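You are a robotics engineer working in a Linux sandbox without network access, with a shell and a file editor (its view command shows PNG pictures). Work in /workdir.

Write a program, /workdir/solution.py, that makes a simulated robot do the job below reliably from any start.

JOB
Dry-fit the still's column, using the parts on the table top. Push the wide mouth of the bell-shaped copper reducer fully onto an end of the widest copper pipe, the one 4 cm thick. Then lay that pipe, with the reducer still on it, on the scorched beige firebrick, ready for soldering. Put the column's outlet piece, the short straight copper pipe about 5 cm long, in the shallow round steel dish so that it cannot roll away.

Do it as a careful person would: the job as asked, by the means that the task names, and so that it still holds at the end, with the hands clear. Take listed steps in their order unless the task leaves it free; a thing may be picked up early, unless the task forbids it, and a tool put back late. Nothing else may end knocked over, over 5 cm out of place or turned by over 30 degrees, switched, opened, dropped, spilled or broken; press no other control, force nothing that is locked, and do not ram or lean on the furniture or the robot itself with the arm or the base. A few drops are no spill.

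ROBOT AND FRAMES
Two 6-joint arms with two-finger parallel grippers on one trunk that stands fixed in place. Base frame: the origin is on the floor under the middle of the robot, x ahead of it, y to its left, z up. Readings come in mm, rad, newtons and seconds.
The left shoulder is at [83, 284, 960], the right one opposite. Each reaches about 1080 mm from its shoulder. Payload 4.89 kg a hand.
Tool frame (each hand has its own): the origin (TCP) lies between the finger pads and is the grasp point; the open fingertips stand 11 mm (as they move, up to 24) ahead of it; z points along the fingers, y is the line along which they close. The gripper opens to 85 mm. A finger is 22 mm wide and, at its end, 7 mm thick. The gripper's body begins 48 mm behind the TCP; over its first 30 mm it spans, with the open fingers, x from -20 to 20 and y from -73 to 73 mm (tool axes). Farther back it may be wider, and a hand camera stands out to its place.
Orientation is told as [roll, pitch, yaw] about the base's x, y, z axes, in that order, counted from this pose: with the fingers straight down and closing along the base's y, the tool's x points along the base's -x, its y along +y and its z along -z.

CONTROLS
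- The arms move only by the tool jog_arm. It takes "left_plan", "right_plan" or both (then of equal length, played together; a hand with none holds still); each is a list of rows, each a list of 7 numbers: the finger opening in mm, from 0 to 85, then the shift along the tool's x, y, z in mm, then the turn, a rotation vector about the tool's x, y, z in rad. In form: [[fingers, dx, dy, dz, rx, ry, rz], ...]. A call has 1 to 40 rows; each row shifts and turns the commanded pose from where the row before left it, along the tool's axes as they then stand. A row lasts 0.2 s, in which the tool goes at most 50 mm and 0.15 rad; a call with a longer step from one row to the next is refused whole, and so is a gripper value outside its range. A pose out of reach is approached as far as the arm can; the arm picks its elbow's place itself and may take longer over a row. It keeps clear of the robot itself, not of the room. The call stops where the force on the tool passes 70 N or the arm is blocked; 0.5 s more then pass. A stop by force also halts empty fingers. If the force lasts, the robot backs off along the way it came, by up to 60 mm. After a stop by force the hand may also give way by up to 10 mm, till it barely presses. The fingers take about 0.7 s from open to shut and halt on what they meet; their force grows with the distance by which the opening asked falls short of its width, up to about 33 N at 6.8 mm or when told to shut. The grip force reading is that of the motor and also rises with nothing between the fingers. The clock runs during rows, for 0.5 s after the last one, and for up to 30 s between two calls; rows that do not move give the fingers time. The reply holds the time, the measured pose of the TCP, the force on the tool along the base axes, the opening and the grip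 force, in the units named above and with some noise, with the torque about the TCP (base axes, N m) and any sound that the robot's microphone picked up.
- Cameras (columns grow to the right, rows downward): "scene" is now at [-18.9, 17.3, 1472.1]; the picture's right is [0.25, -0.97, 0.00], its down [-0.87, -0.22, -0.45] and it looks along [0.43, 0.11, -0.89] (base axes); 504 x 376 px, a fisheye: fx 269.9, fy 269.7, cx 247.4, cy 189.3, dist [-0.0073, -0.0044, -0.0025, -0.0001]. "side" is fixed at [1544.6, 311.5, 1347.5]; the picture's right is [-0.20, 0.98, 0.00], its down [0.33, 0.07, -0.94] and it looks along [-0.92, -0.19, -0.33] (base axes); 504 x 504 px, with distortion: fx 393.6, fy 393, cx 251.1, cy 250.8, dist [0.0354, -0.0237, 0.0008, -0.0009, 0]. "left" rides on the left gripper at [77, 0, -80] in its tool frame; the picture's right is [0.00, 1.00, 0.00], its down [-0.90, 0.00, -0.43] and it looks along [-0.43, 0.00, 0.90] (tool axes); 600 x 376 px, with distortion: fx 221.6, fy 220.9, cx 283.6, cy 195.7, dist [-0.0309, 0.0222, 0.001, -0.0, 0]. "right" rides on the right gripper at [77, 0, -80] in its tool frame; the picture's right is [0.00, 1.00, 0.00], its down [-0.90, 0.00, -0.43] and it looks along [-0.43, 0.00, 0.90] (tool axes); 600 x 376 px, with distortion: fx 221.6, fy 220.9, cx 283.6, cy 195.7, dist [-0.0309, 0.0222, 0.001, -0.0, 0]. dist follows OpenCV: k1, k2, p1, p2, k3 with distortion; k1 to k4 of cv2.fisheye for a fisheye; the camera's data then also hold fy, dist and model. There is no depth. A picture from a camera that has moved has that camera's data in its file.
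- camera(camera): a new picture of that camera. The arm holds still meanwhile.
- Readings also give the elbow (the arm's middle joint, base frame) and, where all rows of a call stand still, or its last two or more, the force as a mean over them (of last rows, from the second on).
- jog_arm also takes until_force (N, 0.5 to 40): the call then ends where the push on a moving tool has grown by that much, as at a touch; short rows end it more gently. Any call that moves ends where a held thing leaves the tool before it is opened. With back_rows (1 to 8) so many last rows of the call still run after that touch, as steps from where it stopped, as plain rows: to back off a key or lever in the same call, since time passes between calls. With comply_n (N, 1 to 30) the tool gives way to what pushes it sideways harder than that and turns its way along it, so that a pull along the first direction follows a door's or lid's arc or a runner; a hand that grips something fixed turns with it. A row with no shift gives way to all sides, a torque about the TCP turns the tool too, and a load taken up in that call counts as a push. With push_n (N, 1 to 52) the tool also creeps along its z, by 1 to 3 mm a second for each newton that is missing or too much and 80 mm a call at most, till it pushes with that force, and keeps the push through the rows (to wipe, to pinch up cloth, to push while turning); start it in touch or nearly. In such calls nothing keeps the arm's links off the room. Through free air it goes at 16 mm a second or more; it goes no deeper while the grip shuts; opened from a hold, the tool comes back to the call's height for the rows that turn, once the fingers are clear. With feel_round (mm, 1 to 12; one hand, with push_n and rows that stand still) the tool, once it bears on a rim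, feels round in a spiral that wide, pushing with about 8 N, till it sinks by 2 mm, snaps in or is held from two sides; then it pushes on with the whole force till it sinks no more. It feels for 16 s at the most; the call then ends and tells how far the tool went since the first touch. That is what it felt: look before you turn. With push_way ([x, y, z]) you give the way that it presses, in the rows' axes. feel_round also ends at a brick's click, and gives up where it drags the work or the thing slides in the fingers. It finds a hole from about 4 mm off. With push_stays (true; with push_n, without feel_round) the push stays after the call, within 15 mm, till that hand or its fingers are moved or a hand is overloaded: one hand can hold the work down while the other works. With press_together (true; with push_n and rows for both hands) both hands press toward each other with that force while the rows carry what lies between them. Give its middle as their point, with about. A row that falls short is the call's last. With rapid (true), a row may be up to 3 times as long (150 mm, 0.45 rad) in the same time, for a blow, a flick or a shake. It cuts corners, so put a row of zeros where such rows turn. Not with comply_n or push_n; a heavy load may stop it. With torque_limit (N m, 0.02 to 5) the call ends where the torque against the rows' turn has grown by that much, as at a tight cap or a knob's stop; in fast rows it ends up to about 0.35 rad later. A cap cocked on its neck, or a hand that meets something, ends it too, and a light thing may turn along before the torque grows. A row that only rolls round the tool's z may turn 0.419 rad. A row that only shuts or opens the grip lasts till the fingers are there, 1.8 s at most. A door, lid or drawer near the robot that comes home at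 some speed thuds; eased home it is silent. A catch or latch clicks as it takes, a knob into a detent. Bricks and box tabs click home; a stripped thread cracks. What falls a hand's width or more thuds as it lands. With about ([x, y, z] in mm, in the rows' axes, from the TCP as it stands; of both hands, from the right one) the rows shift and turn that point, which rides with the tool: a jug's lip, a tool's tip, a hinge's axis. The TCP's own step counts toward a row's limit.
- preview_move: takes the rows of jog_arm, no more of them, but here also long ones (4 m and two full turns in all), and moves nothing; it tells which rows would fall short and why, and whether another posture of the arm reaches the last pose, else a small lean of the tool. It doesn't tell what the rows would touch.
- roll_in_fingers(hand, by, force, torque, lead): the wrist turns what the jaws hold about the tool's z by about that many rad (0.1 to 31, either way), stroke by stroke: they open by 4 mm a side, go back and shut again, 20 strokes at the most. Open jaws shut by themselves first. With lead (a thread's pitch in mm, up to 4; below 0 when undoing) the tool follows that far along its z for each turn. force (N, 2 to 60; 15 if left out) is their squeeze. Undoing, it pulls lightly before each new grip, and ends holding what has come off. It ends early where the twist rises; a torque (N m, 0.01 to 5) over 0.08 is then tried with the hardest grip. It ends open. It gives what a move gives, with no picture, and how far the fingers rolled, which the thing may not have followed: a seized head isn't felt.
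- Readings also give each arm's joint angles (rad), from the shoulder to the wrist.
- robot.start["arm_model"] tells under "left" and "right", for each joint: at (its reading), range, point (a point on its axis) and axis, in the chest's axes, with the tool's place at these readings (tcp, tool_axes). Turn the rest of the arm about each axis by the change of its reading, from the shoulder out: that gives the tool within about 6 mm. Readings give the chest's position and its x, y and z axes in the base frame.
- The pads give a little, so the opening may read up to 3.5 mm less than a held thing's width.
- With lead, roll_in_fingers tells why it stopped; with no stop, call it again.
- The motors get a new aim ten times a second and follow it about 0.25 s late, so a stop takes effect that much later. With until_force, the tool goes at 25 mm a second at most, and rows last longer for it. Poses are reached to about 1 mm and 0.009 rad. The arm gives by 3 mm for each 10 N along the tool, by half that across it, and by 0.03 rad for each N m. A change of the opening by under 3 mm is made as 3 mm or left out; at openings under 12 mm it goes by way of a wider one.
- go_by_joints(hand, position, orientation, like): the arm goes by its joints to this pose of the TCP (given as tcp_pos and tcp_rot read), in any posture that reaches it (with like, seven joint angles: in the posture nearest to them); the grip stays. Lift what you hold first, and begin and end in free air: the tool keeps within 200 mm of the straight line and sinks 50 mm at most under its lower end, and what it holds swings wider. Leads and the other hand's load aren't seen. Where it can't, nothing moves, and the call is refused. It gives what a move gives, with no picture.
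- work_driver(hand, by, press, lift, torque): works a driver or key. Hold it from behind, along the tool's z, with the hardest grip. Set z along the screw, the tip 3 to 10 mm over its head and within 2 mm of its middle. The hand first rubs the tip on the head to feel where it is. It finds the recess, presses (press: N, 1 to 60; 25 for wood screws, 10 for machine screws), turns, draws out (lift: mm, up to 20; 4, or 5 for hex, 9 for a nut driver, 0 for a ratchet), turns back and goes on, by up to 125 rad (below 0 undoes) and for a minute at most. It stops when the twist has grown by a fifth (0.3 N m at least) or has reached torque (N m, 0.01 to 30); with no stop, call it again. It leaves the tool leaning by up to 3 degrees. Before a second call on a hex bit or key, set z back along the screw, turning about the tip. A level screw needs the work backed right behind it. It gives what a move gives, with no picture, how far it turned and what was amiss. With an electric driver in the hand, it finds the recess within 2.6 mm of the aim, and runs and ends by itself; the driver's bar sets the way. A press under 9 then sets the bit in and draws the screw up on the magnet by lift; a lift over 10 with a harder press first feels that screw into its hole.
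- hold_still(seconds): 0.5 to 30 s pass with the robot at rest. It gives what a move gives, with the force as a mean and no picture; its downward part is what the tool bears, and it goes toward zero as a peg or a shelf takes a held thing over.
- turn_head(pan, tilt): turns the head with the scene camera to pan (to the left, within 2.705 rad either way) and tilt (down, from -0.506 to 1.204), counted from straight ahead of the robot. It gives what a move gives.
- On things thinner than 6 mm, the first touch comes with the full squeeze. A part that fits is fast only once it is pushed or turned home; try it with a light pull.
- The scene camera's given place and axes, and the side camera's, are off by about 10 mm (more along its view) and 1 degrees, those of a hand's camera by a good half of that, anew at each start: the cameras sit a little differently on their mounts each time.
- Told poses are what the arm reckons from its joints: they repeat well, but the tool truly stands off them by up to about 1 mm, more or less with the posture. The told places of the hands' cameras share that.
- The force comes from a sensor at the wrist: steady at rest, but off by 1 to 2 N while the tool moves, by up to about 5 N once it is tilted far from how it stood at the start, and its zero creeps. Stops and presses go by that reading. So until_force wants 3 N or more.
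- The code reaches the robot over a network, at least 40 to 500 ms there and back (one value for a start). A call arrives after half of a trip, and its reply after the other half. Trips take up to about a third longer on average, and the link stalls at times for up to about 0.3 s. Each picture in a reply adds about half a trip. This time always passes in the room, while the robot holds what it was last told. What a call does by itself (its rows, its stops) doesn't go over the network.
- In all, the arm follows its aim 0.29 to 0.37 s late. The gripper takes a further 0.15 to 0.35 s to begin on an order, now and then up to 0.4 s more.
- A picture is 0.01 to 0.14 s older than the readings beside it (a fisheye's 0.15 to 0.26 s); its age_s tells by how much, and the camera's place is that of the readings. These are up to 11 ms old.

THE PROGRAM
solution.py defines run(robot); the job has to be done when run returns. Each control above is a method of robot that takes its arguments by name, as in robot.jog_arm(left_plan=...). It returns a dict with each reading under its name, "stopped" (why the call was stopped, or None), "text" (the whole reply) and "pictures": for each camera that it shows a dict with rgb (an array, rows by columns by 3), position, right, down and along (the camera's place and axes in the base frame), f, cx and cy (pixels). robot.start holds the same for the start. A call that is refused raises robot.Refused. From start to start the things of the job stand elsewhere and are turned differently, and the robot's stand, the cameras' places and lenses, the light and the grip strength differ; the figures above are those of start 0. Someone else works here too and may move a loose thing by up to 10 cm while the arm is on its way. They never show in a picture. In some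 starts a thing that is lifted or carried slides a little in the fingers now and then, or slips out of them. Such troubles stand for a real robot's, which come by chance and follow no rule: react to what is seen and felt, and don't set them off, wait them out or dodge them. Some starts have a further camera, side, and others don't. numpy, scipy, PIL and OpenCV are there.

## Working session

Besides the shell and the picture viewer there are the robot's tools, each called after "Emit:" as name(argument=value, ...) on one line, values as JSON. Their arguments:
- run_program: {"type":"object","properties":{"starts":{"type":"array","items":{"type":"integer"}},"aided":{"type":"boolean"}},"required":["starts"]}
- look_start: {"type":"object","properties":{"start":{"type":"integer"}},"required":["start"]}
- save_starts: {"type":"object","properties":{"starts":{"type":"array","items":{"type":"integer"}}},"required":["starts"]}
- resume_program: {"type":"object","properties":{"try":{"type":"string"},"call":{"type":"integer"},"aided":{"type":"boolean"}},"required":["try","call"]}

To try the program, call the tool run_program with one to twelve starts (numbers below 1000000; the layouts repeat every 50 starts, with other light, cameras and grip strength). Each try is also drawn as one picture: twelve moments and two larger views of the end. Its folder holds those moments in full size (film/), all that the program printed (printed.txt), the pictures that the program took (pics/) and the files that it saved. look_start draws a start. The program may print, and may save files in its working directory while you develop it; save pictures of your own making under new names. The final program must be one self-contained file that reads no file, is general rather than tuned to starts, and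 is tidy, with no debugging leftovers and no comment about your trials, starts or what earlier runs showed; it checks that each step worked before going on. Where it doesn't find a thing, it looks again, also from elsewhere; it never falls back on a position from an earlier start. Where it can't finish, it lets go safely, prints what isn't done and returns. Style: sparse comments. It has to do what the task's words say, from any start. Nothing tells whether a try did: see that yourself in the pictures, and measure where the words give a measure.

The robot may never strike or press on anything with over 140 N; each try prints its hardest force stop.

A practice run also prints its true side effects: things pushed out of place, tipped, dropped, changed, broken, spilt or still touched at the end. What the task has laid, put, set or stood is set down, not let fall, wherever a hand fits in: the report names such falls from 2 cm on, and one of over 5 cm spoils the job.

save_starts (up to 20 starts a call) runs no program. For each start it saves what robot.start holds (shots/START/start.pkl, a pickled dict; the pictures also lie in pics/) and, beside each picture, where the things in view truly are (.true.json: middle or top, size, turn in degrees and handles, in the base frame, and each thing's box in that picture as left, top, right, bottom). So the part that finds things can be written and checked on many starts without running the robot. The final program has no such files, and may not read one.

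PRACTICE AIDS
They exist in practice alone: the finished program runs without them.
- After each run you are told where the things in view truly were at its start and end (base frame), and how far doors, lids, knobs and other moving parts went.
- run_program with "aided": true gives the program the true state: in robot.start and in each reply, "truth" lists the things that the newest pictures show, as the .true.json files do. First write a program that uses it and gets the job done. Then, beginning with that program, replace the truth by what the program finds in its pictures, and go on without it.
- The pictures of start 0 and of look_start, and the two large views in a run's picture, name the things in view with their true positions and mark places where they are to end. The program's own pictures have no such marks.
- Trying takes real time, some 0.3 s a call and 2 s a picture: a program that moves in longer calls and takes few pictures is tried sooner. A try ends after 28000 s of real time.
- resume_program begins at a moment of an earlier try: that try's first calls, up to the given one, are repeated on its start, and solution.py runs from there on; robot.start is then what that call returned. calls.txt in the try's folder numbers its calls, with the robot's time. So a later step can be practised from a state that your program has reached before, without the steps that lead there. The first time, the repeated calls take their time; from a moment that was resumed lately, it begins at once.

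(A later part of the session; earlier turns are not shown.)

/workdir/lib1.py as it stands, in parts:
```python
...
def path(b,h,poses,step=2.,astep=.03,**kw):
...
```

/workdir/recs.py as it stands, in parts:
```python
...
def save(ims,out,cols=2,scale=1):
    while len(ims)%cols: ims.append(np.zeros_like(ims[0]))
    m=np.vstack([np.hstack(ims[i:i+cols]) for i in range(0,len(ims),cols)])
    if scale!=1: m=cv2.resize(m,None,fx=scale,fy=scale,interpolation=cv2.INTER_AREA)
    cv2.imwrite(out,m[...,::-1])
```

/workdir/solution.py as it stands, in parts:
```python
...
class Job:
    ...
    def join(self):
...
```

View /workdir/runs/027_start45/film.png

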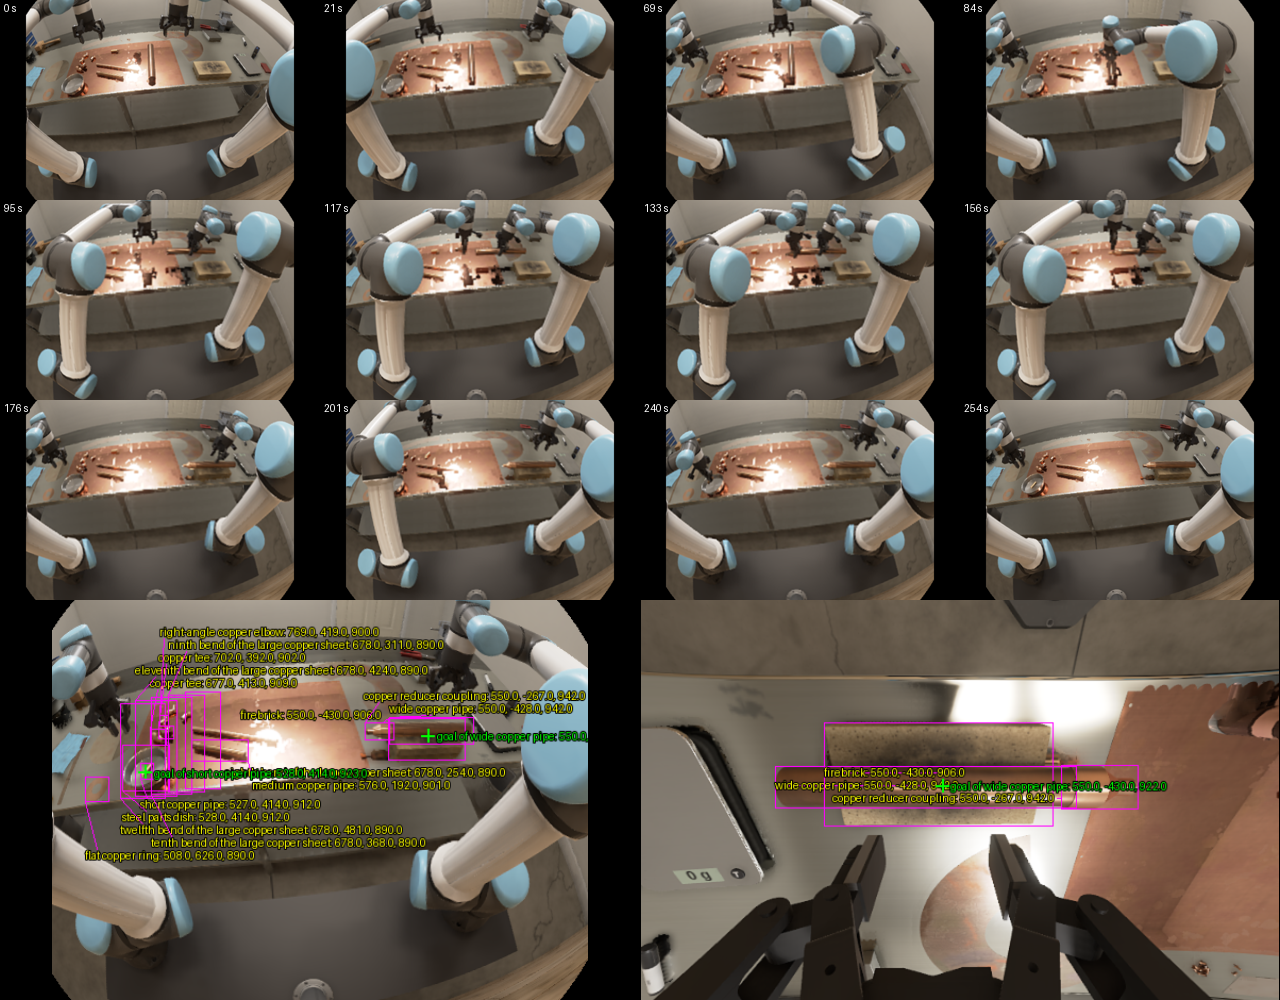

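View /workdir/runs/027_start49/film.png

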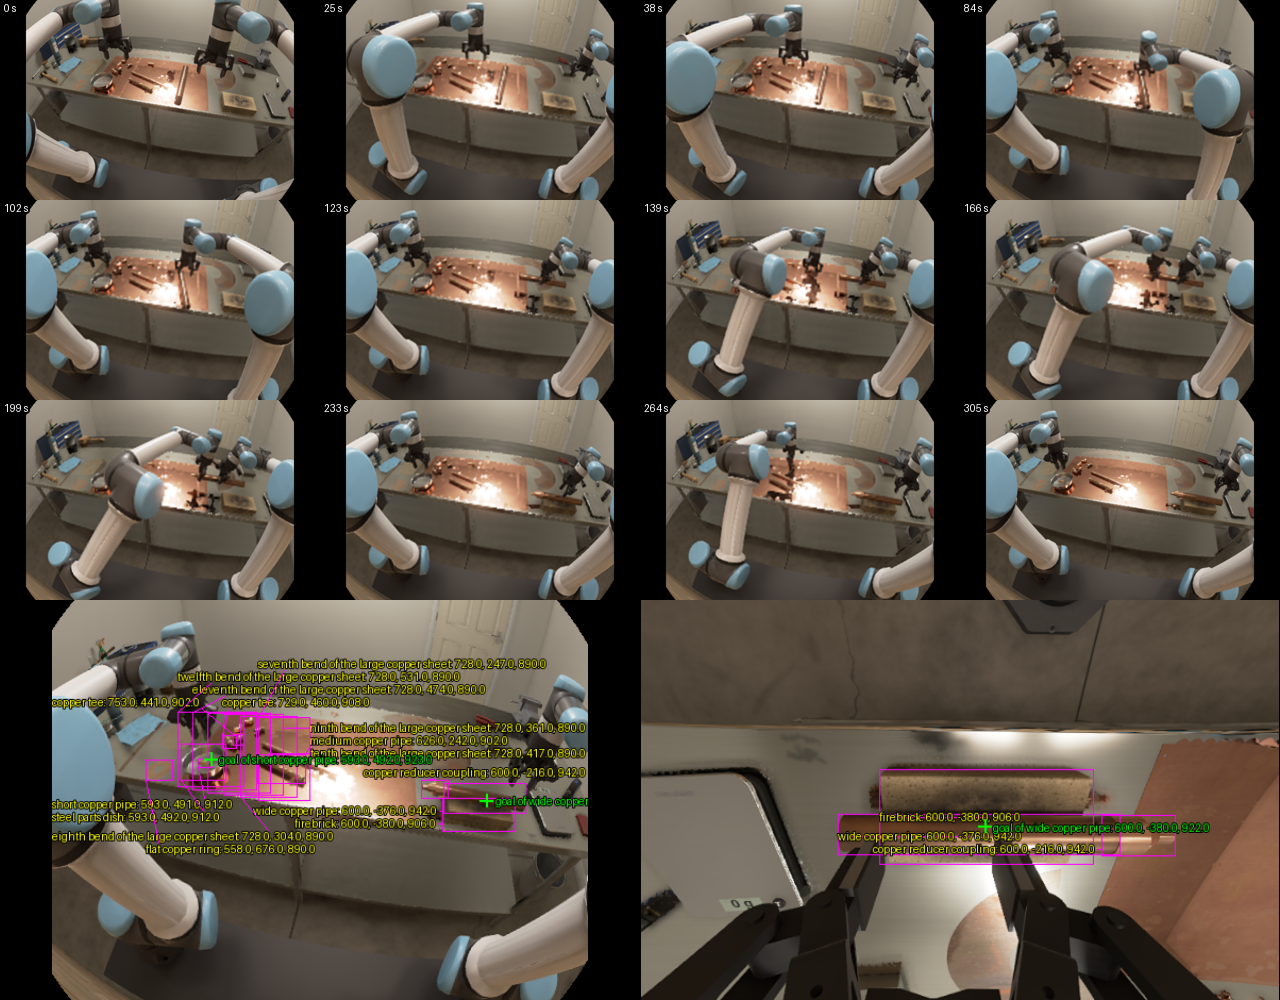

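```bash
cd /workdir && python3 - <<'E'
import glob,os,re
for d in sorted(glob.glob('runs/026_start4*')+glob.glob('runs/027_start4*')):
    L=[l.split() for l in open(d+'/calls.txt')]
    s=''.join({'jog_arm':'j','camera':'c','hold_still':'h','preview_move':'p','go_by_joints':'g','turn_head':'t'}.get(l[3],'?') for l in L)
    print(d[-2:],len(s),s)
E
ls runs/027_start49/pics | head -100 | tr '\n' ' '; echo; grep -n "^def \|^class \|    def " solution.py | sed -n 1,140p
```

```text
40 164 jccjccjccjccjjccjccjccjccjjjcjcjcjcjcjjjjjjjjcjcjcjcjcjjjjjjccjcjcjcjjjjjjjjjjjjjjjjjjcjjjcjcjcjcjcjcjcjcjcjcjcjcjjjjjjjjjcjcjcjjjcjcjcjcjcjjjjjjcjcjjjjjjjjjcjcjcjj
41 160 jccjccjccjccjjccjccjccjccjjjcjcjcjcjcjjjjjjjjcjcjcjcjcjjjjjjccjcjcjcjjjjjjjjjjjjjjjjcjjjcjcjjjjjjjjjcjcjcjjjcjcjcjjjcjcjcjcjjjcjcjcjcjcjjjjjjcjcjjjjjjjjjcjcjcjj
42 143 jccjccjccjccjjccjccjccjccjjjcjcjcjcjcjjjjjjjjcjcjcjcjcjjjjjjccjcjcjcjjjjjjjjjjjjjjjjjcjjjcjcjjjjjjjjjcjcjcjjjcjcjcjjjcjcjjjjjjcjcjjjjjjjcjcjcjj
43 172 jccjccjccjccjjccjccjccjccjjjcjcjcjcjcjcjcjcjcjcjcjcjjjjjjjjcjcjcjcjcjjjjjjccjcjcjcjjjjjjjjjccjcjcjcjjjjjjjjjjjjjjjjjcjjjcjcjjjjjjjjjcjcjcjjjcjcjcjcjcjjjjjjcjcjjjjjjjcjcjcjj
44 148 jccjccjccjccjjccjccjccjccjjjcjcjcjcjcjjjjjjjjcjcjcjcjcjjjjjjccjcjcjcjjjjjjjjjjjjjjjjcjjjcjcjjjjjjjjjcjcjcjjjcjcjcjjjcjcjcjcjcjjjjjjcjcjjjjjjjcjcjcjj
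45 156 jccjccjccjccjjccjccjccjccjjjcjcjcjcjcjjjjjjjjcjcjcjcjcjjjjjjccjcjcjcjjjjjjjjjjjjjjjjcjjjcjcjjjjjjjcjcjcjjjcjcjcjjjcjcjcjcjjjcjcjcjcjcjjjjjjcjjcjjjjjjjcjcjcj
46 142 jccjccjccjccjjccjccjccjccjjjcjcjcjcjcjjjjjjjjcjcjcjcjcjjjjjjccjcjcjcjjjjjjjjjjjjjjjjcjjjcjcjjjjjjjjjcjcjcjjjcjcjcjjjcjcjjjjjjcjcjjjjjjjcjcjcjj
47 140 jccjccjccjccjjccjccjccjccjjjcjcjcjcjcjjjjjjjjcjcjcjcjcjjjjjjccjcjcjcjjjjjjjjjjjjjjjjcjjjcjcjjjjjjjjjcjcjcjjjcjcjcjcjcjjjjjjcjcjjjjjjjcjcjcjj
48 142 jccjccjccjccjjccjccjccjccjjjcjcjcjcjcjjjjjjjjcjcjcjcjcjjjjjjccjcjcjcjjjjjjjjjjjjjjjjcjjjcjcjjjjjjjjjcjcjcjjjcjcjcjjjcjcjjjjjjcjcjjjjjjjcjcjcjj
49 156 jccjccjccjccjjccjccjccjccjjjcjcjcjcjcjcjcjcjcjcjcjcjjjjjjjjcjcjcjcjcjjjjjjccjcjcjcjjjjjjjjjjjjjjjjjjcjjjcjcjjjjjjjjjcjcjcjjjcjcjcjcjcjjjjjjcjcjjjjjjjcjcjcjj
000_left.json 000_left.png 000_right.json 000_right.png 000_scene.json 000_scene.png 000_side.json 000_side.png 002_left.json 002_left.png 003_right.json 003_right.png 006_left.json 006_left.png 007_right.json 007_right.png 009_left.json 009_left.png 010_right.json 010_right.png 013_left.json 013_left.png 014_right.json 014_right.png 018_left.json 018_left.png 019_right.json 019_right.png 022_left.json 022_left.png 023_right.json 023_right.png 025_left.json 025_left.png 026_right.json 026_right.png 029_left.json 029_left.png 030_right.json 030_right.png 035_right.json 035_right.png 038_right.json 038_right.png 040_right.json 040_right.png 043_right.json 043_right.png 045_right.json 045_right.png 047_right.json 047_right.png 050_right.json 050_right.png 053_right.json 053_right.png 055_right.json 055_right.png 058_right.json 058_right.png 060_right.json 060_right.png 063_right.json 063_right.png 074_left.json 074_left.png 077_left.json 077_left.png 079_left.json 079_left.png 081_left.json 081_left.png 084_left.json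 084_left.png 092_right.json 092_right.png 093_left.json 093_left.png 096_left.json 096_left.png 098_left.json 098_left.png 100_left.json 100_left.png 123_right.json 123_right.png 128_right.json 128_right.png 130_right.json 130_right.png 142_right.json 142_right.png 144_right.json 144_right.png 146_right.json 146_right.png 151_left.json 151_left.png 153_left.json 153_left.png 
17:class Trouble(Exception):
23:def unit(vector):
27:def wrap(angle):
31:def direction(yaw, rise=0.):
36:def axis_of(pose):
40:def pose_of(centre, axis):
45:def shifted(pose, distance):
49:def turned_round(pose):
53:def frame(axis, up):
58:def upright(yaw, lean=0.):
63:def grid(*ranges):
67:def climb(merit, start, spread, rounds=8, count=140):
82:def blur(image, sigma):
86:def undistort(picture):
94:def edge_field(rgb):
108:class View:
111:    def __init__(self, rgb, lens, position, axes, hulls=()):
122:    def field(self, level):
129:    def local(self, points):
132:    def pixels(self, x, y, z):
137:    def project(self, points):
140:    def covers(self, points, size):
147:    def colours(self, points):
151:    def evidence(self, points, tangents, level):
160:def table_height(views, low, high):
168:    def agreement(z):
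182:class Turned:
185:    def __init__(self, spacing, sides=(), rims=()):
199:    def outline(self, centre, axis, _up):
215:class Wire:
218:    def __init__(self, spacing, edges):
227:    def outline(self, centre, axis, up):
233:def match(views, shape, poses, level=1):
252:def refine(views, shape, start, spread, levels=(2, 1, 0), doubt=np.inf, lowest=-np.inf):
254:    def merit(poses, level):
275:def true_mount(view):
279:    def merit(fixes, level):
293:def fingertip(gap):
298:def gripper_hulls(gap):
320:def turned(spacing, parts):
324:class Thing:
335:    def __init__(self, name, outline, parts, coarse, fine):
342:    def heavy(self):
346:    def certainty(self, views, pose):
350:    def coppery(self, views, pose):
356:    def settle(self, views, pose, table, levels=(2, 1, 0)):
361:    def promising(self, views, places):
372:    def complete(self, _views, seed):
375:    def search(self, views, table, low=LOW, high=HIGH, lifts=(0,)):
397:    def hull(self, pose):
404:class Pipe(Thing):
413:    def __init__(self, name='wide pipe', length=PIPE_HALF, far_end=([], [(PIPE_HALF, PIPE_R, 1, 1.5)])):
418:    def complete(self, views, seed):
425:class Reducer(Thing):
440:    def __init__(self):
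445:class Column(Pipe):
453:    def __init__(self):
459:class Outlet(Thing):
469:    def __init__(self):
477:    def complete(self, views, seed):
484:    def certainty(self, views, pose):
490:class Dish(Thing):
495:    def __init__(self):
498:    def offset(self, pose):
501:    def holds(self, pose):
504:    def overhangs(self, pose):
507:    def promising(self, _views, places):
511:class Brick(Thing):
517:    def __init__(self):
522:    def distance(self, point):
527:    def promising(self, _views, places):
537:class Body:
540:    def __init__(self, robot):
545:    def call(self, control, **arguments):
558:    def jog(self, plans, **options):
573:class Arm:
574:    def __init__(self, body, name, side):
585:    def other(self):
588:    def read(self, key):
592:    def position(self):
596:    def axes(self):
600:    def gap(self):
604:    def force(self):
607:    def heading(self, position):
612:    def wound(self, position, yaw):
616:    def workable(self, position, yaw):
620:    def yaw(self, axes=None):
624:    def serves(self, pose):
627:    def strain(self, position, axes):
631:    def drawn_in(self, position, axes):
635:    def leaned_in(self, position, axes):
643:    def rows_to(self, position, axes, step):
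656:    def move(self, position, axes=None, within=10., step=None):
666:    def shift(self, offset, step=10):
669:    def feel_to(self, position, force):
673:    def press(self, force, way, rows, about=None):
677:    def grip(self, opening):
681:    def rest(self):
685:    def take(self, thing):
689:    def load_pose(self):
692:    def placing(self, pose):
697:    def has_lost_load(self, stop):
700:    def let_go(self, fell=False):
705:    def shoot(self):
709:    def room_view(self, shot):
715:    def look(self):
721:    def calibrate(self, shots):
724:    def see_load(self, shot):
749:def nearest_way(pose, yaw):
753:def distance_to_axis(point, pose, reach):
758:class Job:
759:    def __init__(self, robot):
772:    def sweep(self, xs, z):
786:    def room_views(shots):
789:    def survey(self):
806:    def arm_for(self, thing):
809:    def facing(self, arm, thing, pose):
819:    def inspect(self, arm, thing, pose, stands):
835:    def guesses(self, arm, thing):
856:    def locate(self, arm, thing):
877:    def still_there(arm, thing):
884:    def safe_height(self, arm):
889:    def rise(self, arm):
900:    def travel(self, arm, position, axes, within=10.):
909:    def carry(self, arm, pose, within=10.):
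912:    def park(self, arm, aside=430):
917:    def make_way(self, arm, pose):
931:    def grasp_for(self, arm, thing):
947:    def pick(self, arm, thing):
969:    def take_by_ends(self, arm, side):
989:    def hemmed_in(self, pipe, along):
996:    def swing_clear(self, arm, pipe):
1016:    def lift(self, arm, thing):
1035:    def set_down(self, arm, pose):
1054:    def put_back(self, arm):
1061:    def finger_room(self, arm, thing, other):
1066:    def hold_pipe_end_at(self, x, y):
1070:    def take_pipe(self):
1076:    def take_reducer(self):
1081:    def tip_over(self):
```

```bash
cd /workdir && sed -n '/^class Job/,$p' solution.py | head -520
```

```text
class Job:
    def __init__(self, robot):
        self.body = Body(robot)
        self.pipe, self.reducer, self.column = Pipe(), Reducer(), Column()
        self.outlet, self.brick, self.dish = Outlet(), Brick(), Dish()
        self.top = min(arm.position[2] for arm in self.body.arms)
        self.table = self.top - CRUISE
        self.origins = {}
        self.joined = False
        self.laid = set()
        self.holder = self.fitter = self.station = None

    # ---- finding things

    def sweep(self, xs, z):
        """Pictures from both free hands, row by row."""
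        shots = {arm: [] for arm in self.body.arms if not arm.load}
        for arm in shots:
            self.rise(arm)
            arm.opening = 85.
        for row, x in enumerate(xs):
            for y in (150, -150)[::1 if row % 2 else -1]:
                self.body.jog({arm: arm.rows_to(np.array([x, 300 * arm.side + y, z]), upright(0), 45) for arm in shots})
                for arm in shots:
                    shots[arm].append(arm.shoot())
        return shots

    @staticmethod
    def room_views(shots):
        return [arm.room_view(shot) for arm in shots for shot in shots[arm]]

    def survey(self):
        shots = self.sweep([480, 660], self.top)
        for arm in shots:
            arm.calibrate(shots[arm])
        self.table = table_height(self.room_views(shots), 600, self.top - 100)
        drop = min(self.table + OVERVIEW - self.top, 0)
        if self.body.jog({arm: arm.rows_to(arm.position + drop * UP, upright(0), 5) for arm in shots}, until_force=10):
            self.table = self.top - CRUISE
            raise Trouble('the table is higher than it looked')
        for arm, more in self.sweep([780, 600], self.table + OVERVIEW).items():
            shots[arm] += more
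            arm.calibrate(shots[arm])
        views = self.room_views(shots)
        self.table = table_height(views, self.table - 30, self.table + 31)
        for thing in (self.pipe, self.reducer, self.outlet, self.brick, self.dish):
            thing.pose, *thing.leads = [pose for _, pose in thing.search(views, self.table)[:5]]

    def arm_for(self, thing):
        return self.body.left if thing.pose[1] > 0 else self.body.right

    def facing(self, arm, thing, pose):
        """The hand's yaw for looking at a thing and for grasping it."""
        if abs(pose[4]) > 1:
            return arm.yaw() if arm.load else arm.heading(pose[:3])
        if thing is self.reducer:
            return arm.workable(pose[:3], pose[3] + np.pi)
        if thing is self.outlet:
            return nearest_way(pose, arm.heading(pose[:3]))[3]
        return nearest_way(pose, arm.yaw() if arm.load else -arm.side * np.pi / 4)[3]

    def inspect(self, arm, thing, pose, stands):
        self.make_way(arm, pose)
        yaw = self.facing(arm, thing, pose)
        centre, level = pose[:3], upright(yaw)
        if thing is self.column:
            centre = shifted(pose, 20)[:3] - 20 * direction(yaw)
        elif thing is self.outlet and self.dish.overhangs(pose):
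            centre = centre + 55 * unit(self.dish.offset(pose))
        near_side = 1 if (arm.position - centre) @ level[:, 1] > 0 else -1
        views = []
        for ahead, aside, height in stands:
            axes = arm.placing(np.r_[centre, yaw + np.pi - arm.hold[3], 0])[1] if arm.load else level
            self.travel(arm, arm.drawn_in(centre + level @ [-ahead, near_side * aside, -height], axes), axes)
            views.append(arm.look())
        return views

    def guesses(self, arm, thing):
        """Where a thing may be: where it seemed to be, then around there, then anywhere on the table."""
        last = thing.pose.copy()
        if thing.fell:
            last[2], last[4] = self.table + thing.rests[0][0], 0
            arm.grip(thing.width + 16)
            self.rise(arm)
            arm.opening = 85.
        else:
            yield last
        lifts = (0, 14, 32) if thing.width else (0,)
        if arm.serves(last):
            height = thing.stands[-1][2] if arm.load else self.table + CRUISE - last[2]
            around = [(ahead, aside, height) for ahead, aside in ((-60, 90), (120, 90), (120, -90), (-60, -90))]
            views = self.inspect(arm, thing, last, around)
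            yield from [pose for _, pose in thing.search(views, self.table, last[:2] - 260, last[:2] + 260, lifts)[:2]]
        if not arm.load:
            yield from thing.leads
            views = self.room_views(self.sweep([450, 600, 780], self.table + OVERVIEW))
            yield from [pose for _, pose in thing.search(views, self.table, lifts=lifts)[:4]]

    def locate(self, arm, thing):
        """Finds a thing anew from close by, and returns the views that show it."""
        for guess in self.guesses(arm, thing):
            for _ in range(3):
                if not arm.serves(guess):
                    break
                views = self.inspect(arm, thing, guess, thing.stands)
                certainty, pose = thing.settle(views, guess, self.table)
                if certainty < thing.sure:
                    lifts = (0, max(guess[2] - self.table - thing.rests[0][0], 0))
                    certainty, pose = thing.search(views, self.table, guess[:2] - 140, guess[:2] + 140, lifts)[0]
                if certainty < 0.7 * thing.sure:
                    break
                aimed = np.linalg.norm(pose[:3] - guess[:3]) < 25
                guess = pose
                if aimed and certainty >= thing.sure:
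                    thing.pose, thing.leads, thing.fell = pose, [], False
                    return views
        raise Trouble(f'the {thing.name} was not found')

    @staticmethod
    def still_there(arm, thing):
        views = [arm.look()]
        pose = refine(views, thing.held, thing.pose, np.array(thing.spread) / 2, (1,), np.array([2, 2, 2, 0.05, 0.05]))
        return match(views, thing.held, pose)[0] > 0.24 and np.linalg.norm(pose[:3] - thing.pose[:3]) < 6

    # ---- moving things

    def safe_height(self, arm):
        if not arm.load:
            return self.table + CRUISE
        return self.table + CLEARANCE + arm.load.width / 2 + arm.position[2] - arm.load_pose()[2]

    def rise(self, arm):
        """Goes up to a safe height; a load that hangs askew is brought level."""
        position, axes, climb_by = arm.position, arm.axes, self.safe_height(arm) - arm.position[2]
        askew = arm.load and 0.08 < abs(arm.load_pose()[4]) < 1
        if askew:
            position, axes = arm.placing(arm.load_pose() * [1, 1, 1, 1, 0])
        elif climb_by > 90:
            arm.shift(70 * UP, 20)
        if askew or climb_by > 8:
            arm.move(arm.drawn_in(position + max(climb_by, 0) * UP, axes), axes)

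    def travel(self, arm, position, axes, within=10.):
        """Goes to a pose, by way of a safe height if it is far."""
        turn = Rot.from_matrix(arm.axes.T @ axes).magnitude()
        if np.linalg.norm((position - arm.position)[:2]) > (10 if arm.load else 190) or turn > 0.6:
            self.rise(arm)
            if position[2] < self.safe_height(arm) - 8:
                arm.move(arm.drawn_in(np.r_[position[:2], self.safe_height(arm)], axes), axes)
        arm.move(position, axes, within)

    def carry(self, arm, pose, within=10.):
        self.travel(arm, *arm.placing(pose), within)

    def park(self, arm, aside=430):
        place = np.array([540, aside * arm.side, self.table + OVERVIEW])
        if not arm.load and np.linalg.norm(arm.position - place) > 15:
            self.travel(arm, place, upright(0))

    def make_way(self, arm, pose):
        """Takes the other hand and its load away from a pose at which this one has to work."""
        other, way = arm.other, arm.other.side
        aside = way * pose[1] + 330
        if not other.load:
            self.park(other, max(aside, 430))
        elif way * other.position[1] > aside - 50:
            return
        elif other is self.holder:
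            self.hold_pipe_end_at(self.station[0], way * max(way * self.station[1], aside - 160))
        else:
            held = other.load_pose()
            self.carry(other, np.r_[held[0], way * aside, held[2:]])

    def grasp_for(self, arm, thing):
        """The hand's position and axes for taking a thing, with the pads' ends clear of what it lies on."""
        pose = thing.pose
        yaw = self.facing(arm, thing, pose)
        if thing is self.reducer and pose[4] < -1:
            position, lean = pose[:3] - 6 * UP, -0.5
        elif thing is self.reducer:
            position, lean = shifted(pose, 17)[:3] + 2 * UP, pose[4] - REDUCER_LEAN
        elif thing is self.outlet:
            position, lean = pose[:3] + (fingertip(thing.width) - 5.3) * UP, 0
        elif thing is self.pipe:
            position, lean = shifted(pose, thing.balance)[:3] + 5 * UP, -PIPE_LEAN - pose[4]
        else:
            position, lean = shifted(pose, thing.balance)[:3] + 4 * UP, -nearest_way(pose, yaw)[4]
        return position, arm.leaned_in(position + 45 * UP, upright(yaw, lean))

    def pick(self, arm, thing):
        for room, side in ((16, 0), (16, 0), (12, 1), (9, 0), (9, -1)):
            self.locate(arm, thing)
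            if thing is self.outlet and (side or self.dish.overhangs(thing.pose)):
                if self.take_by_ends(arm, side or 1):
                    return
                continue
            if thing.either_way:
                thing.pose = nearest_way(thing.pose, self.facing(arm, thing, thing.pose))
            position, axes = self.grasp_for(arm, thing)
            arm.opening = thing.width + room
            if isinstance(thing, Pipe) and self.hemmed_in(thing, thing.balance):
                self.swing_clear(arm, thing)
                continue
            self.travel(arm, position + 45 * UP, axes, 1.5)
            if not self.still_there(arm, thing):
                continue
            if not arm.feel_to(position, 5) and self.still_there(arm, thing) and self.lift(arm, thing):
                return
            arm.shift(55 * UP, 15)
        raise Trouble(f'the {thing.name} could not be picked up')

    def take_by_ends(self, arm, side):
        """Takes the short pipe when something lies along it, slanting in from one side (1: away from the dish)."""
        thing, opening = self.outlet, 2 * OUTLET_HALF + 14
        away = direction(thing.pose[3] + np.pi / 2)
        away *= side * np.copysign(1, away @ self.dish.offset(thing.pose))
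        yaw = nearest_way(pose_of(thing.pose[:3], away), arm.heading(thing.pose[:3]))[3]
        axes = upright(yaw, 0.4 * direction(yaw) @ away)
        position = thing.pose[:3] + 5 * away - fingertip(2 * OUTLET_HALF) * axes[:, 2]
        arm.opening = opening
        self.travel(arm, position - 50 * axes[:, 2], axes, 1.5)
        if not arm.feel_to(position, 5):
            arm.grip(0)
            if abs(arm.gap - 2 * OUTLET_HALF) < 3:
                self.origins[thing] = thing.pose
                arm.take(thing)
            else:
                arm.grip(opening)
        arm.shift(-50 * axes[:, 2])
        return arm.load is thing

    def hemmed_in(self, pipe, along):
        """Whether the brick stands where a finger would take the pipe."""
        point, axes = shifted(pipe.pose, along)[:3], frame(axis_of(pipe.pose), UP)
        fingers = point + grid((-12, 12), (-PIPE_R - 20, PIPE_R + 20), [0]) @ axes.T
        low = point[2] - 16 < self.brick.pose[2] + BRICK_HALF[2]
        return low and min(self.brick.distance(finger) for finger in fingers) < 1

    def swing_clear(self, arm, pipe):
        """Takes a pipe that lies against the brick by a part that sticks out, and swings it away."""
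        places = [s for s in range(-144, 145, 6) if not self.hemmed_in(pipe, s)]
        if not places:
            raise Trouble(f'the firebrick leaves no room to take the {pipe.name}')
        along = min(places, key=lambda s: abs(s - pipe.balance))
        position = shifted(pipe.pose, along)[:3] + 4 * UP
        pivot = shifted(pipe.pose, np.copysign(PIPE_HALF, pipe.balance - along))[:3]
        swing = np.cross(UP, position - pivot)
        turn = Rot.from_rotvec(np.copysign(0.2, swing @ (pipe.pose[:3] - self.brick.pose[:3])) * UP)
        self.travel(arm, position + 45 * UP, upright(self.facing(arm, pipe, pipe.pose)), 1.5)
        if not arm.feel_to(position, 5):
            arm.grip(0)
            arm.shift(2 * UP)
            arm.move(pivot + turn.apply(arm.position - pivot), turn.as_matrix() @ arm.axes, step=5)
            arm.shift(-2 * UP)
            arm.grip(pipe.width + 16)
            pipe.pose = pose_of(pivot + turn.apply(pipe.pose[:3] - pivot), turn.apply(axis_of(pipe.pose)))
        arm.shift(55 * UP, 15)

    def lift(self, arm, thing):
        """Shuts the fingers and lifts; lets go again unless the thing is held, and held near its balance."""
        opening = arm.opening
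        arm.rest()
        twist = arm.read('ft_torque')
        arm.grip(0)
        if abs(arm.gap - thing.width + 0.5) < 3:
            self.origins[thing] = thing.pose
            arm.take(thing)
            arm.shift(10 * UP, 5)
            arm.rest()
            if not thing.heavy or abs((arm.read('ft_torque') - twist) @ arm.axes[:, 1]) < 0.2:
                self.rise(arm)
                return True
            arm.shift(-10 * UP, 5)
            arm.let_go()
        arm.grip(opening)
        return False

    def set_down(self, arm, pose):
        """Lowers the load until what is under it bears it, then lets go and withdraws."""
        thing = arm.load
        self.carry(arm, pose + np.r_[14 * UP, 0, 0], 3)
        borne = arm.rest()[2]
        lowest = arm.position - 36 * UP
        for _ in range(2):
            if not arm.feel_to(lowest, 3.5):
                raise Trouble(f'nothing took the weight of the {thing.name}')
            if thing.heavy or arm.load_pose()[2] < pose[2] + 3:
                break
        for _ in range(10):
            if not thing.heavy or arm.rest()[2] - borne > 0.6 * thing.weight:
                break
            arm.shift(-1.5 * UP)
        arm.let_go()
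        arm.grip(arm.gap + 16)
        arm.shift(60 * UP, 15)

    def put_back(self, arm):
        if arm.load:
            self.make_way(arm, self.origins[arm.load])
            self.set_down(arm, self.origins[arm.load])

    # ---- the joint

    def finger_room(self, arm, thing, other):
        position, axes = self.grasp_for(arm, thing)
        fingers = [position + way * (thing.width / 2 + 14) * axes[:, 1] for way in (-1, 1)]
        return min(distance_to_axis(finger, other.pose, other.reach) for finger in fingers) - other.width / 2

    def hold_pipe_end_at(self, x, y):
        end = np.array([x, y, self.table + CLEARANCE + PIPE_R, self.fitter.side * np.pi / 2, 0])
        self.carry(self.holder, shifted(end, -PIPE_HALF), 4)

    def take_pipe(self):
        self.pick(self.holder, self.pipe)
        under = self.origins[self.pipe][2] - PIPE_R
        if abs(under - self.table) < 5:
            self.table = under

    def take_reducer(self):
        self.pick(self.fitter, self.reducer)
        if self.origins[self.reducer][4] < -1:
            self.tip_over()

    def tip_over(self):
        """Lays a reducer that stood on its mouth on its side."""
        arm, pose = self.fitter, self.origins[self.reducer]
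        arm.move(np.r_[pose[:2], self.table + 60], upright(arm.yaw(), 0.5))
        arm.feel_to(arm.position - 45 * UP, 3.5)
        arm.let_go(fell=True)
        arm.grip(self.reducer.width + 20)
        arm.shift(60 * UP, 15)

    def bring_mouth(self, mouth, out, within=10.):
        self.fitter.move(*self.fitter.placing(pose_of(mouth + REDUCER_HALF * out, -out)), within)

    def find_pipe_end(self, views):
        """The middle of the held pipe's free end, and the way out of it."""
        pose = self.holder.load_pose()
        axes, end = frame(axis_of(pose), UP), shifted(pose, PIPE_HALF)[:3]

        def ends(errors):
            middles = pose[:3] + errors[:, 3:] @ axes[:, 1:].T
            return pose_of(end + errors[:, :3] @ axes.T, end + errors[:, :3] @ axes.T - middles)

        def merit(errors, level):
            return match(views, PIPE_END, ends(errors), level) - 0.01 * ((errors[:, 3:] / 2.5) ** 2).sum(1)

        errors = grid(range(-20, 21, 2), range(-12, 13, 2), range(-26, 27, 2), [0], [0])
        error = errors[np.argmax(merit(errors, 2))]
        for level, spread in ((2, 1.5), (1, 0.8), (0, 0.5)):
            error = climb(lambda tried: merit(tried, level), error, spread * np.array([1, 1, 1, 2, 2]))
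        found = ends(error[None])[0]
        if match(views, PIPE_END, found)[0] < 0.28:
            raise Trouble('the end of the held pipe was not found')
        self.pipe.pose = shifted(found, -PIPE_HALF)
        self.holder.take(self.pipe)
        return found[:3], axis_of(found)

    def line_up(self):
        """Shows the reducer to the pipe's end from both sides and from straight ahead, and measures both."""
        holder, fitter = self.holder, self.fitter
        for arm in (holder, fitter):
            if not arm.see_load(arm.shoot()) or arm.hold[2] > 14:
                self.put_back(arm)
                raise Trouble(f'the {arm.name} hand had a poor hold')
        pose = holder.load_pose()
        end, out = shifted(pose, PIPE_HALF)[:3], axis_of(pose)
        across = unit(np.cross(out, UP))
        across *= np.sign((fitter.position - end) @ across)
        self.carry(fitter, pose_of(end + (50 + REDUCER_HALF) * out + 35 * across + 8 * UP, -out))
        views = [fitter.look()]
        self.bring_mouth(end + 50 * out - 35 * across + 8 * UP, out)
        views.append(fitter.look())
        end, out = self.find_pipe_end(views)
        self.bring_mouth(end + 32 * out, out)
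        shot = fitter.shoot()
        if not fitter.see_load(shot):
            raise Trouble('the reducer was not seen in the fingers')
        return self.find_pipe_end(views + [fitter.room_view(shot)] * 2)

    def depth(self, end, out):
        return (end - shifted(self.fitter.load_pose(), REDUCER_HALF)[:3]) @ out

    def hook_on(self, end, out, side):
        """Starts the mouth on the pipe: slanted, one lip past the rim and drawn against it, then swung straight."""
        arm = self.fitter
        across = side * unit(np.cross(out, UP))
        swing = HOOK * np.cross(across, out)
        slant = Rot.from_rotvec(swing)
        for depth in (-12, -1):
            mouth = end - PIPE_R * across + slant.apply((PIPE_R - 6) * across - depth * out)
            self.bring_mouth(mouth, slant.apply(out), 1.2)
        free, mouth = arm.rest(), shifted(arm.hold, REDUCER_HALF)[:3]
        arm.press(4, -out, [STILL] * 7, mouth)
        arm.press(4, -out, [[*across @ arm.axes * 10 / 14, 0, 0, 0]] * 14 + [STILL] * 4, mouth)
        arm.press(5, -out, [[*across @ arm.axes * -3 / 16, *-swing @ arm.axes / 16]] * 16 + [STILL] * 6, mouth)
        if self.depth(end, out) > 6:
            arm.press(8, -out, [STILL] * 10)
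        return self.depth(end, out) - HOLDER_GIVE * (arm.force - free) @ out > 6

    def easing(self, out, joint, free, untwisted):
        """Rows that give way to the sideways force and the bending at the joint, which would make it bind."""
        arm = self.fitter
        force = arm.force - free
        bending = arm.read('ft_torque') - untwisted - np.cross(arm.axes @ joint / 1000, force)
        sideways = np.eye(3) - np.outer(out, out)
        shift, turn = 0.4 * sideways @ force.clip(-5, 5), 0.05 * sideways @ bending.clip(-0.7, 0.7)
        return [[*shift @ arm.axes / 4, *turn @ arm.axes / 4]] * 4 + [STILL] * 5

    def push_home(self, end, out, free, untwisted):
        """Pushes harder step by step until the joint snaps, then tries it with a light pull."""
        arm = self.fitter
        joint = shifted(arm.hold, REDUCER_HALF - SOCKET / 2)[:3]
        for force in (10, 16, 23, 23, 23, 24, 26, 29):
            arm.press(force, -out, self.easing(out, joint, free, untwisted), joint)
            pushed = (arm.force - free) @ out
            depth = self.depth(end, out) - HOLDER_GIVE * pushed
            if self.body.snapped or (force > 20 and not SOCKET / 2 < depth < SOCKET + 8):
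                break
        home = self.body.snapped or (pushed > 25 and depth > SOCKET - 3)
        pulled = -pushed
        for _ in range(3):
            if pulled < 4:
                arm.shift(GIVE * (5.5 - pulled) * out, 3)
                pulled = (free - arm.rest()) @ out
        arm.shift(-GIVE * max(pulled, 0) * out, 2)
        return home and pulled > 3

    def fit_reducer(self):
        holder, fitter = self.holder, self.fitter
        self.hold_pipe_end_at(*self.station)
        for side, lift in ((1, 0), (-1, 0), (1, 2.5), (-1, -2.5)):
            end, out = self.line_up()
            free, untwisted = fitter.rest(), fitter.read('ft_torque')
            self.body.snapped = False
            try:
                if self.hook_on(end + lift * UP, out, side * fitter.side):
                    self.joined = self.push_home(end, out, free, untwisted)
            finally:
                if fitter.load and not self.joined:
                    fitter.shift(max(self.depth(end, out) + 25, 0) * out, 4)
            if self.joined:
                holder.load, self.origins[self.column] = self.column, self.origins[self.pipe]
                fitter.let_go()
                fitter.grip(self.reducer.width + 18)
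                fitter.shift(30 * out + 65 * UP, 15)
                return
        for arm in (fitter, holder):
            self.put_back(arm)
        raise Trouble('the reducer would not go onto the pipe')

    # ---- the three steps

    def join(self):
        if self.holder is None:
            self.holder = self.arm_for(self.brick)
            self.fitter = self.holder.other
            y = self.reducer.pose[1] - 170 * self.fitter.side
            self.station = min(self.pipe.pose[0], 720), np.clip(y, -90, 90)
        while not (self.holder.load and self.fitter.load):
            crowded = not (self.holder.load or self.fitter.load) and (
                self.finger_room(self.holder, self.pipe, self.reducer)
                < min(15, self.finger_room(self.fitter, self.reducer, self.pipe)))
            if self.holder.load or crowded:
                self.take_reducer()
            else:
                self.take_pipe()
        self.fit_reducer()

    def lay_column(self):
        arm = self.holder
        if self.column not in self.laid:
            if not arm.load:
                self.pick(arm, self.column)
            arm.look()
            self.locate(arm, self.brick)
            target = shifted(nearest_way(self.brick.pose, arm.load_pose()[3]), 3)
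            self.set_down(arm, target + np.r_[(BRICK_HALF[2] + PIPE_R) * UP, 0, 0])
            self.laid.add(self.column)
        views = self.locate(arm, self.column)
        certainty, brick = self.brick.settle(views, self.brick.pose, self.table)
        brick = brick if certainty > self.brick.sure else self.brick.pose
        along, across, height = (self.column.pose[:3] - brick[:3]) @ frame(axis_of(brick), UP)
        if abs(along) > 45 or abs(across) > 32 or abs(height - BRICK_HALF[2] - PIPE_R) > 8:
            self.laid.remove(self.column)
            raise Trouble('the pipe does not lie well on the firebrick')

    def stow_outlet(self):
        arm = self.arm_for(self.dish)
        if self.outlet not in self.laid and not arm.load:
            try:
                self.pick(arm, self.outlet)
            except Trouble:
                if self.outlet.fell or not self.dish.holds(self.outlet.pose):
                    raise
        if arm.load:
            self.locate(arm, self.dish)
            self.set_down(arm, np.r_[self.dish.pose[:3] + (DISH_FLOOR + OUTLET_R) * UP, arm.load_pose()[3], 0])
            self.laid.add(self.outlet)
        self.locate(arm, self.outlet)
        if not self.dish.holds(self.outlet.pose):
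            self.laid.discard(self.outlet)
            raise Trouble('the short pipe does not lie in the dish')

    # ---- running

    def free_hands(self):
        for arm in self.body.arms:
            try:
                self.put_back(arm)
            except Trouble:
                if arm.load:
                    self.retry(lambda: arm.feel_to(np.r_[arm.position[:2], self.table], 4), 1)
                    arm.load = None
                    self.retry(lambda: arm.grip(min(arm.gap + 20, 85)), 1)
            self.retry(lambda: self.park(arm), 2)

    @staticmethod
    def retry(step, tries):
        """Runs a step until it works; returns what went wrong last, if it never did."""
```

```bash
cd /workdir && cat > tmp/sheet_final.py <<'E'
import glob,sys,os
from PIL import Image, ImageDraw
def sheet(d, lo, hi, out):
    fs=sorted(glob.glob(d+'/pics/*_left.png')+glob.glob(d+'/pics/*_right.png'))
    fs=[f for f in fs if not os.path.basename(f).startswith('000')]
    fs=fs[lo:hi]
    W,H=300,188; C=5
    im=Image.new('RGB',(W*C,H*((len(fs)+C-1)//C)))
    for i,f in enumerate(fs):
        p=Image.open(f).convert('RGB').resize((W,H),Image.LANCZOS)
        ImageDraw.Draw(p).text((3,3),os.path.basename(f),fill=(255,255,0))
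        im.paste(p,(W*(i%C),H*(i//C)))
    im.save(out); print(out,len(fs))
sheet('runs/026_start40',16,None,'tmp/fs40.png')
sheet('runs/026_start41',32,None,'tmp/fs41.png')
sheet('runs/026_start43',16,46,'tmp/fs43.png')
sheet('runs/026_start44',32,None,'tmp/fs44.png')
sheet('runs/027_start45',32,None,'tmp/fs45.png')
sheet('runs/027_start49',16,31,'tmp/fs49.png')
E
python3 tmp/sheet_final.py
```

```text
tmp/fs40.png 41
tmp/fs41.png 22
tmp/fs43.png 30
tmp/fs44.png 18
tmp/fs45.png 22
tmp/fs49.png 15
```

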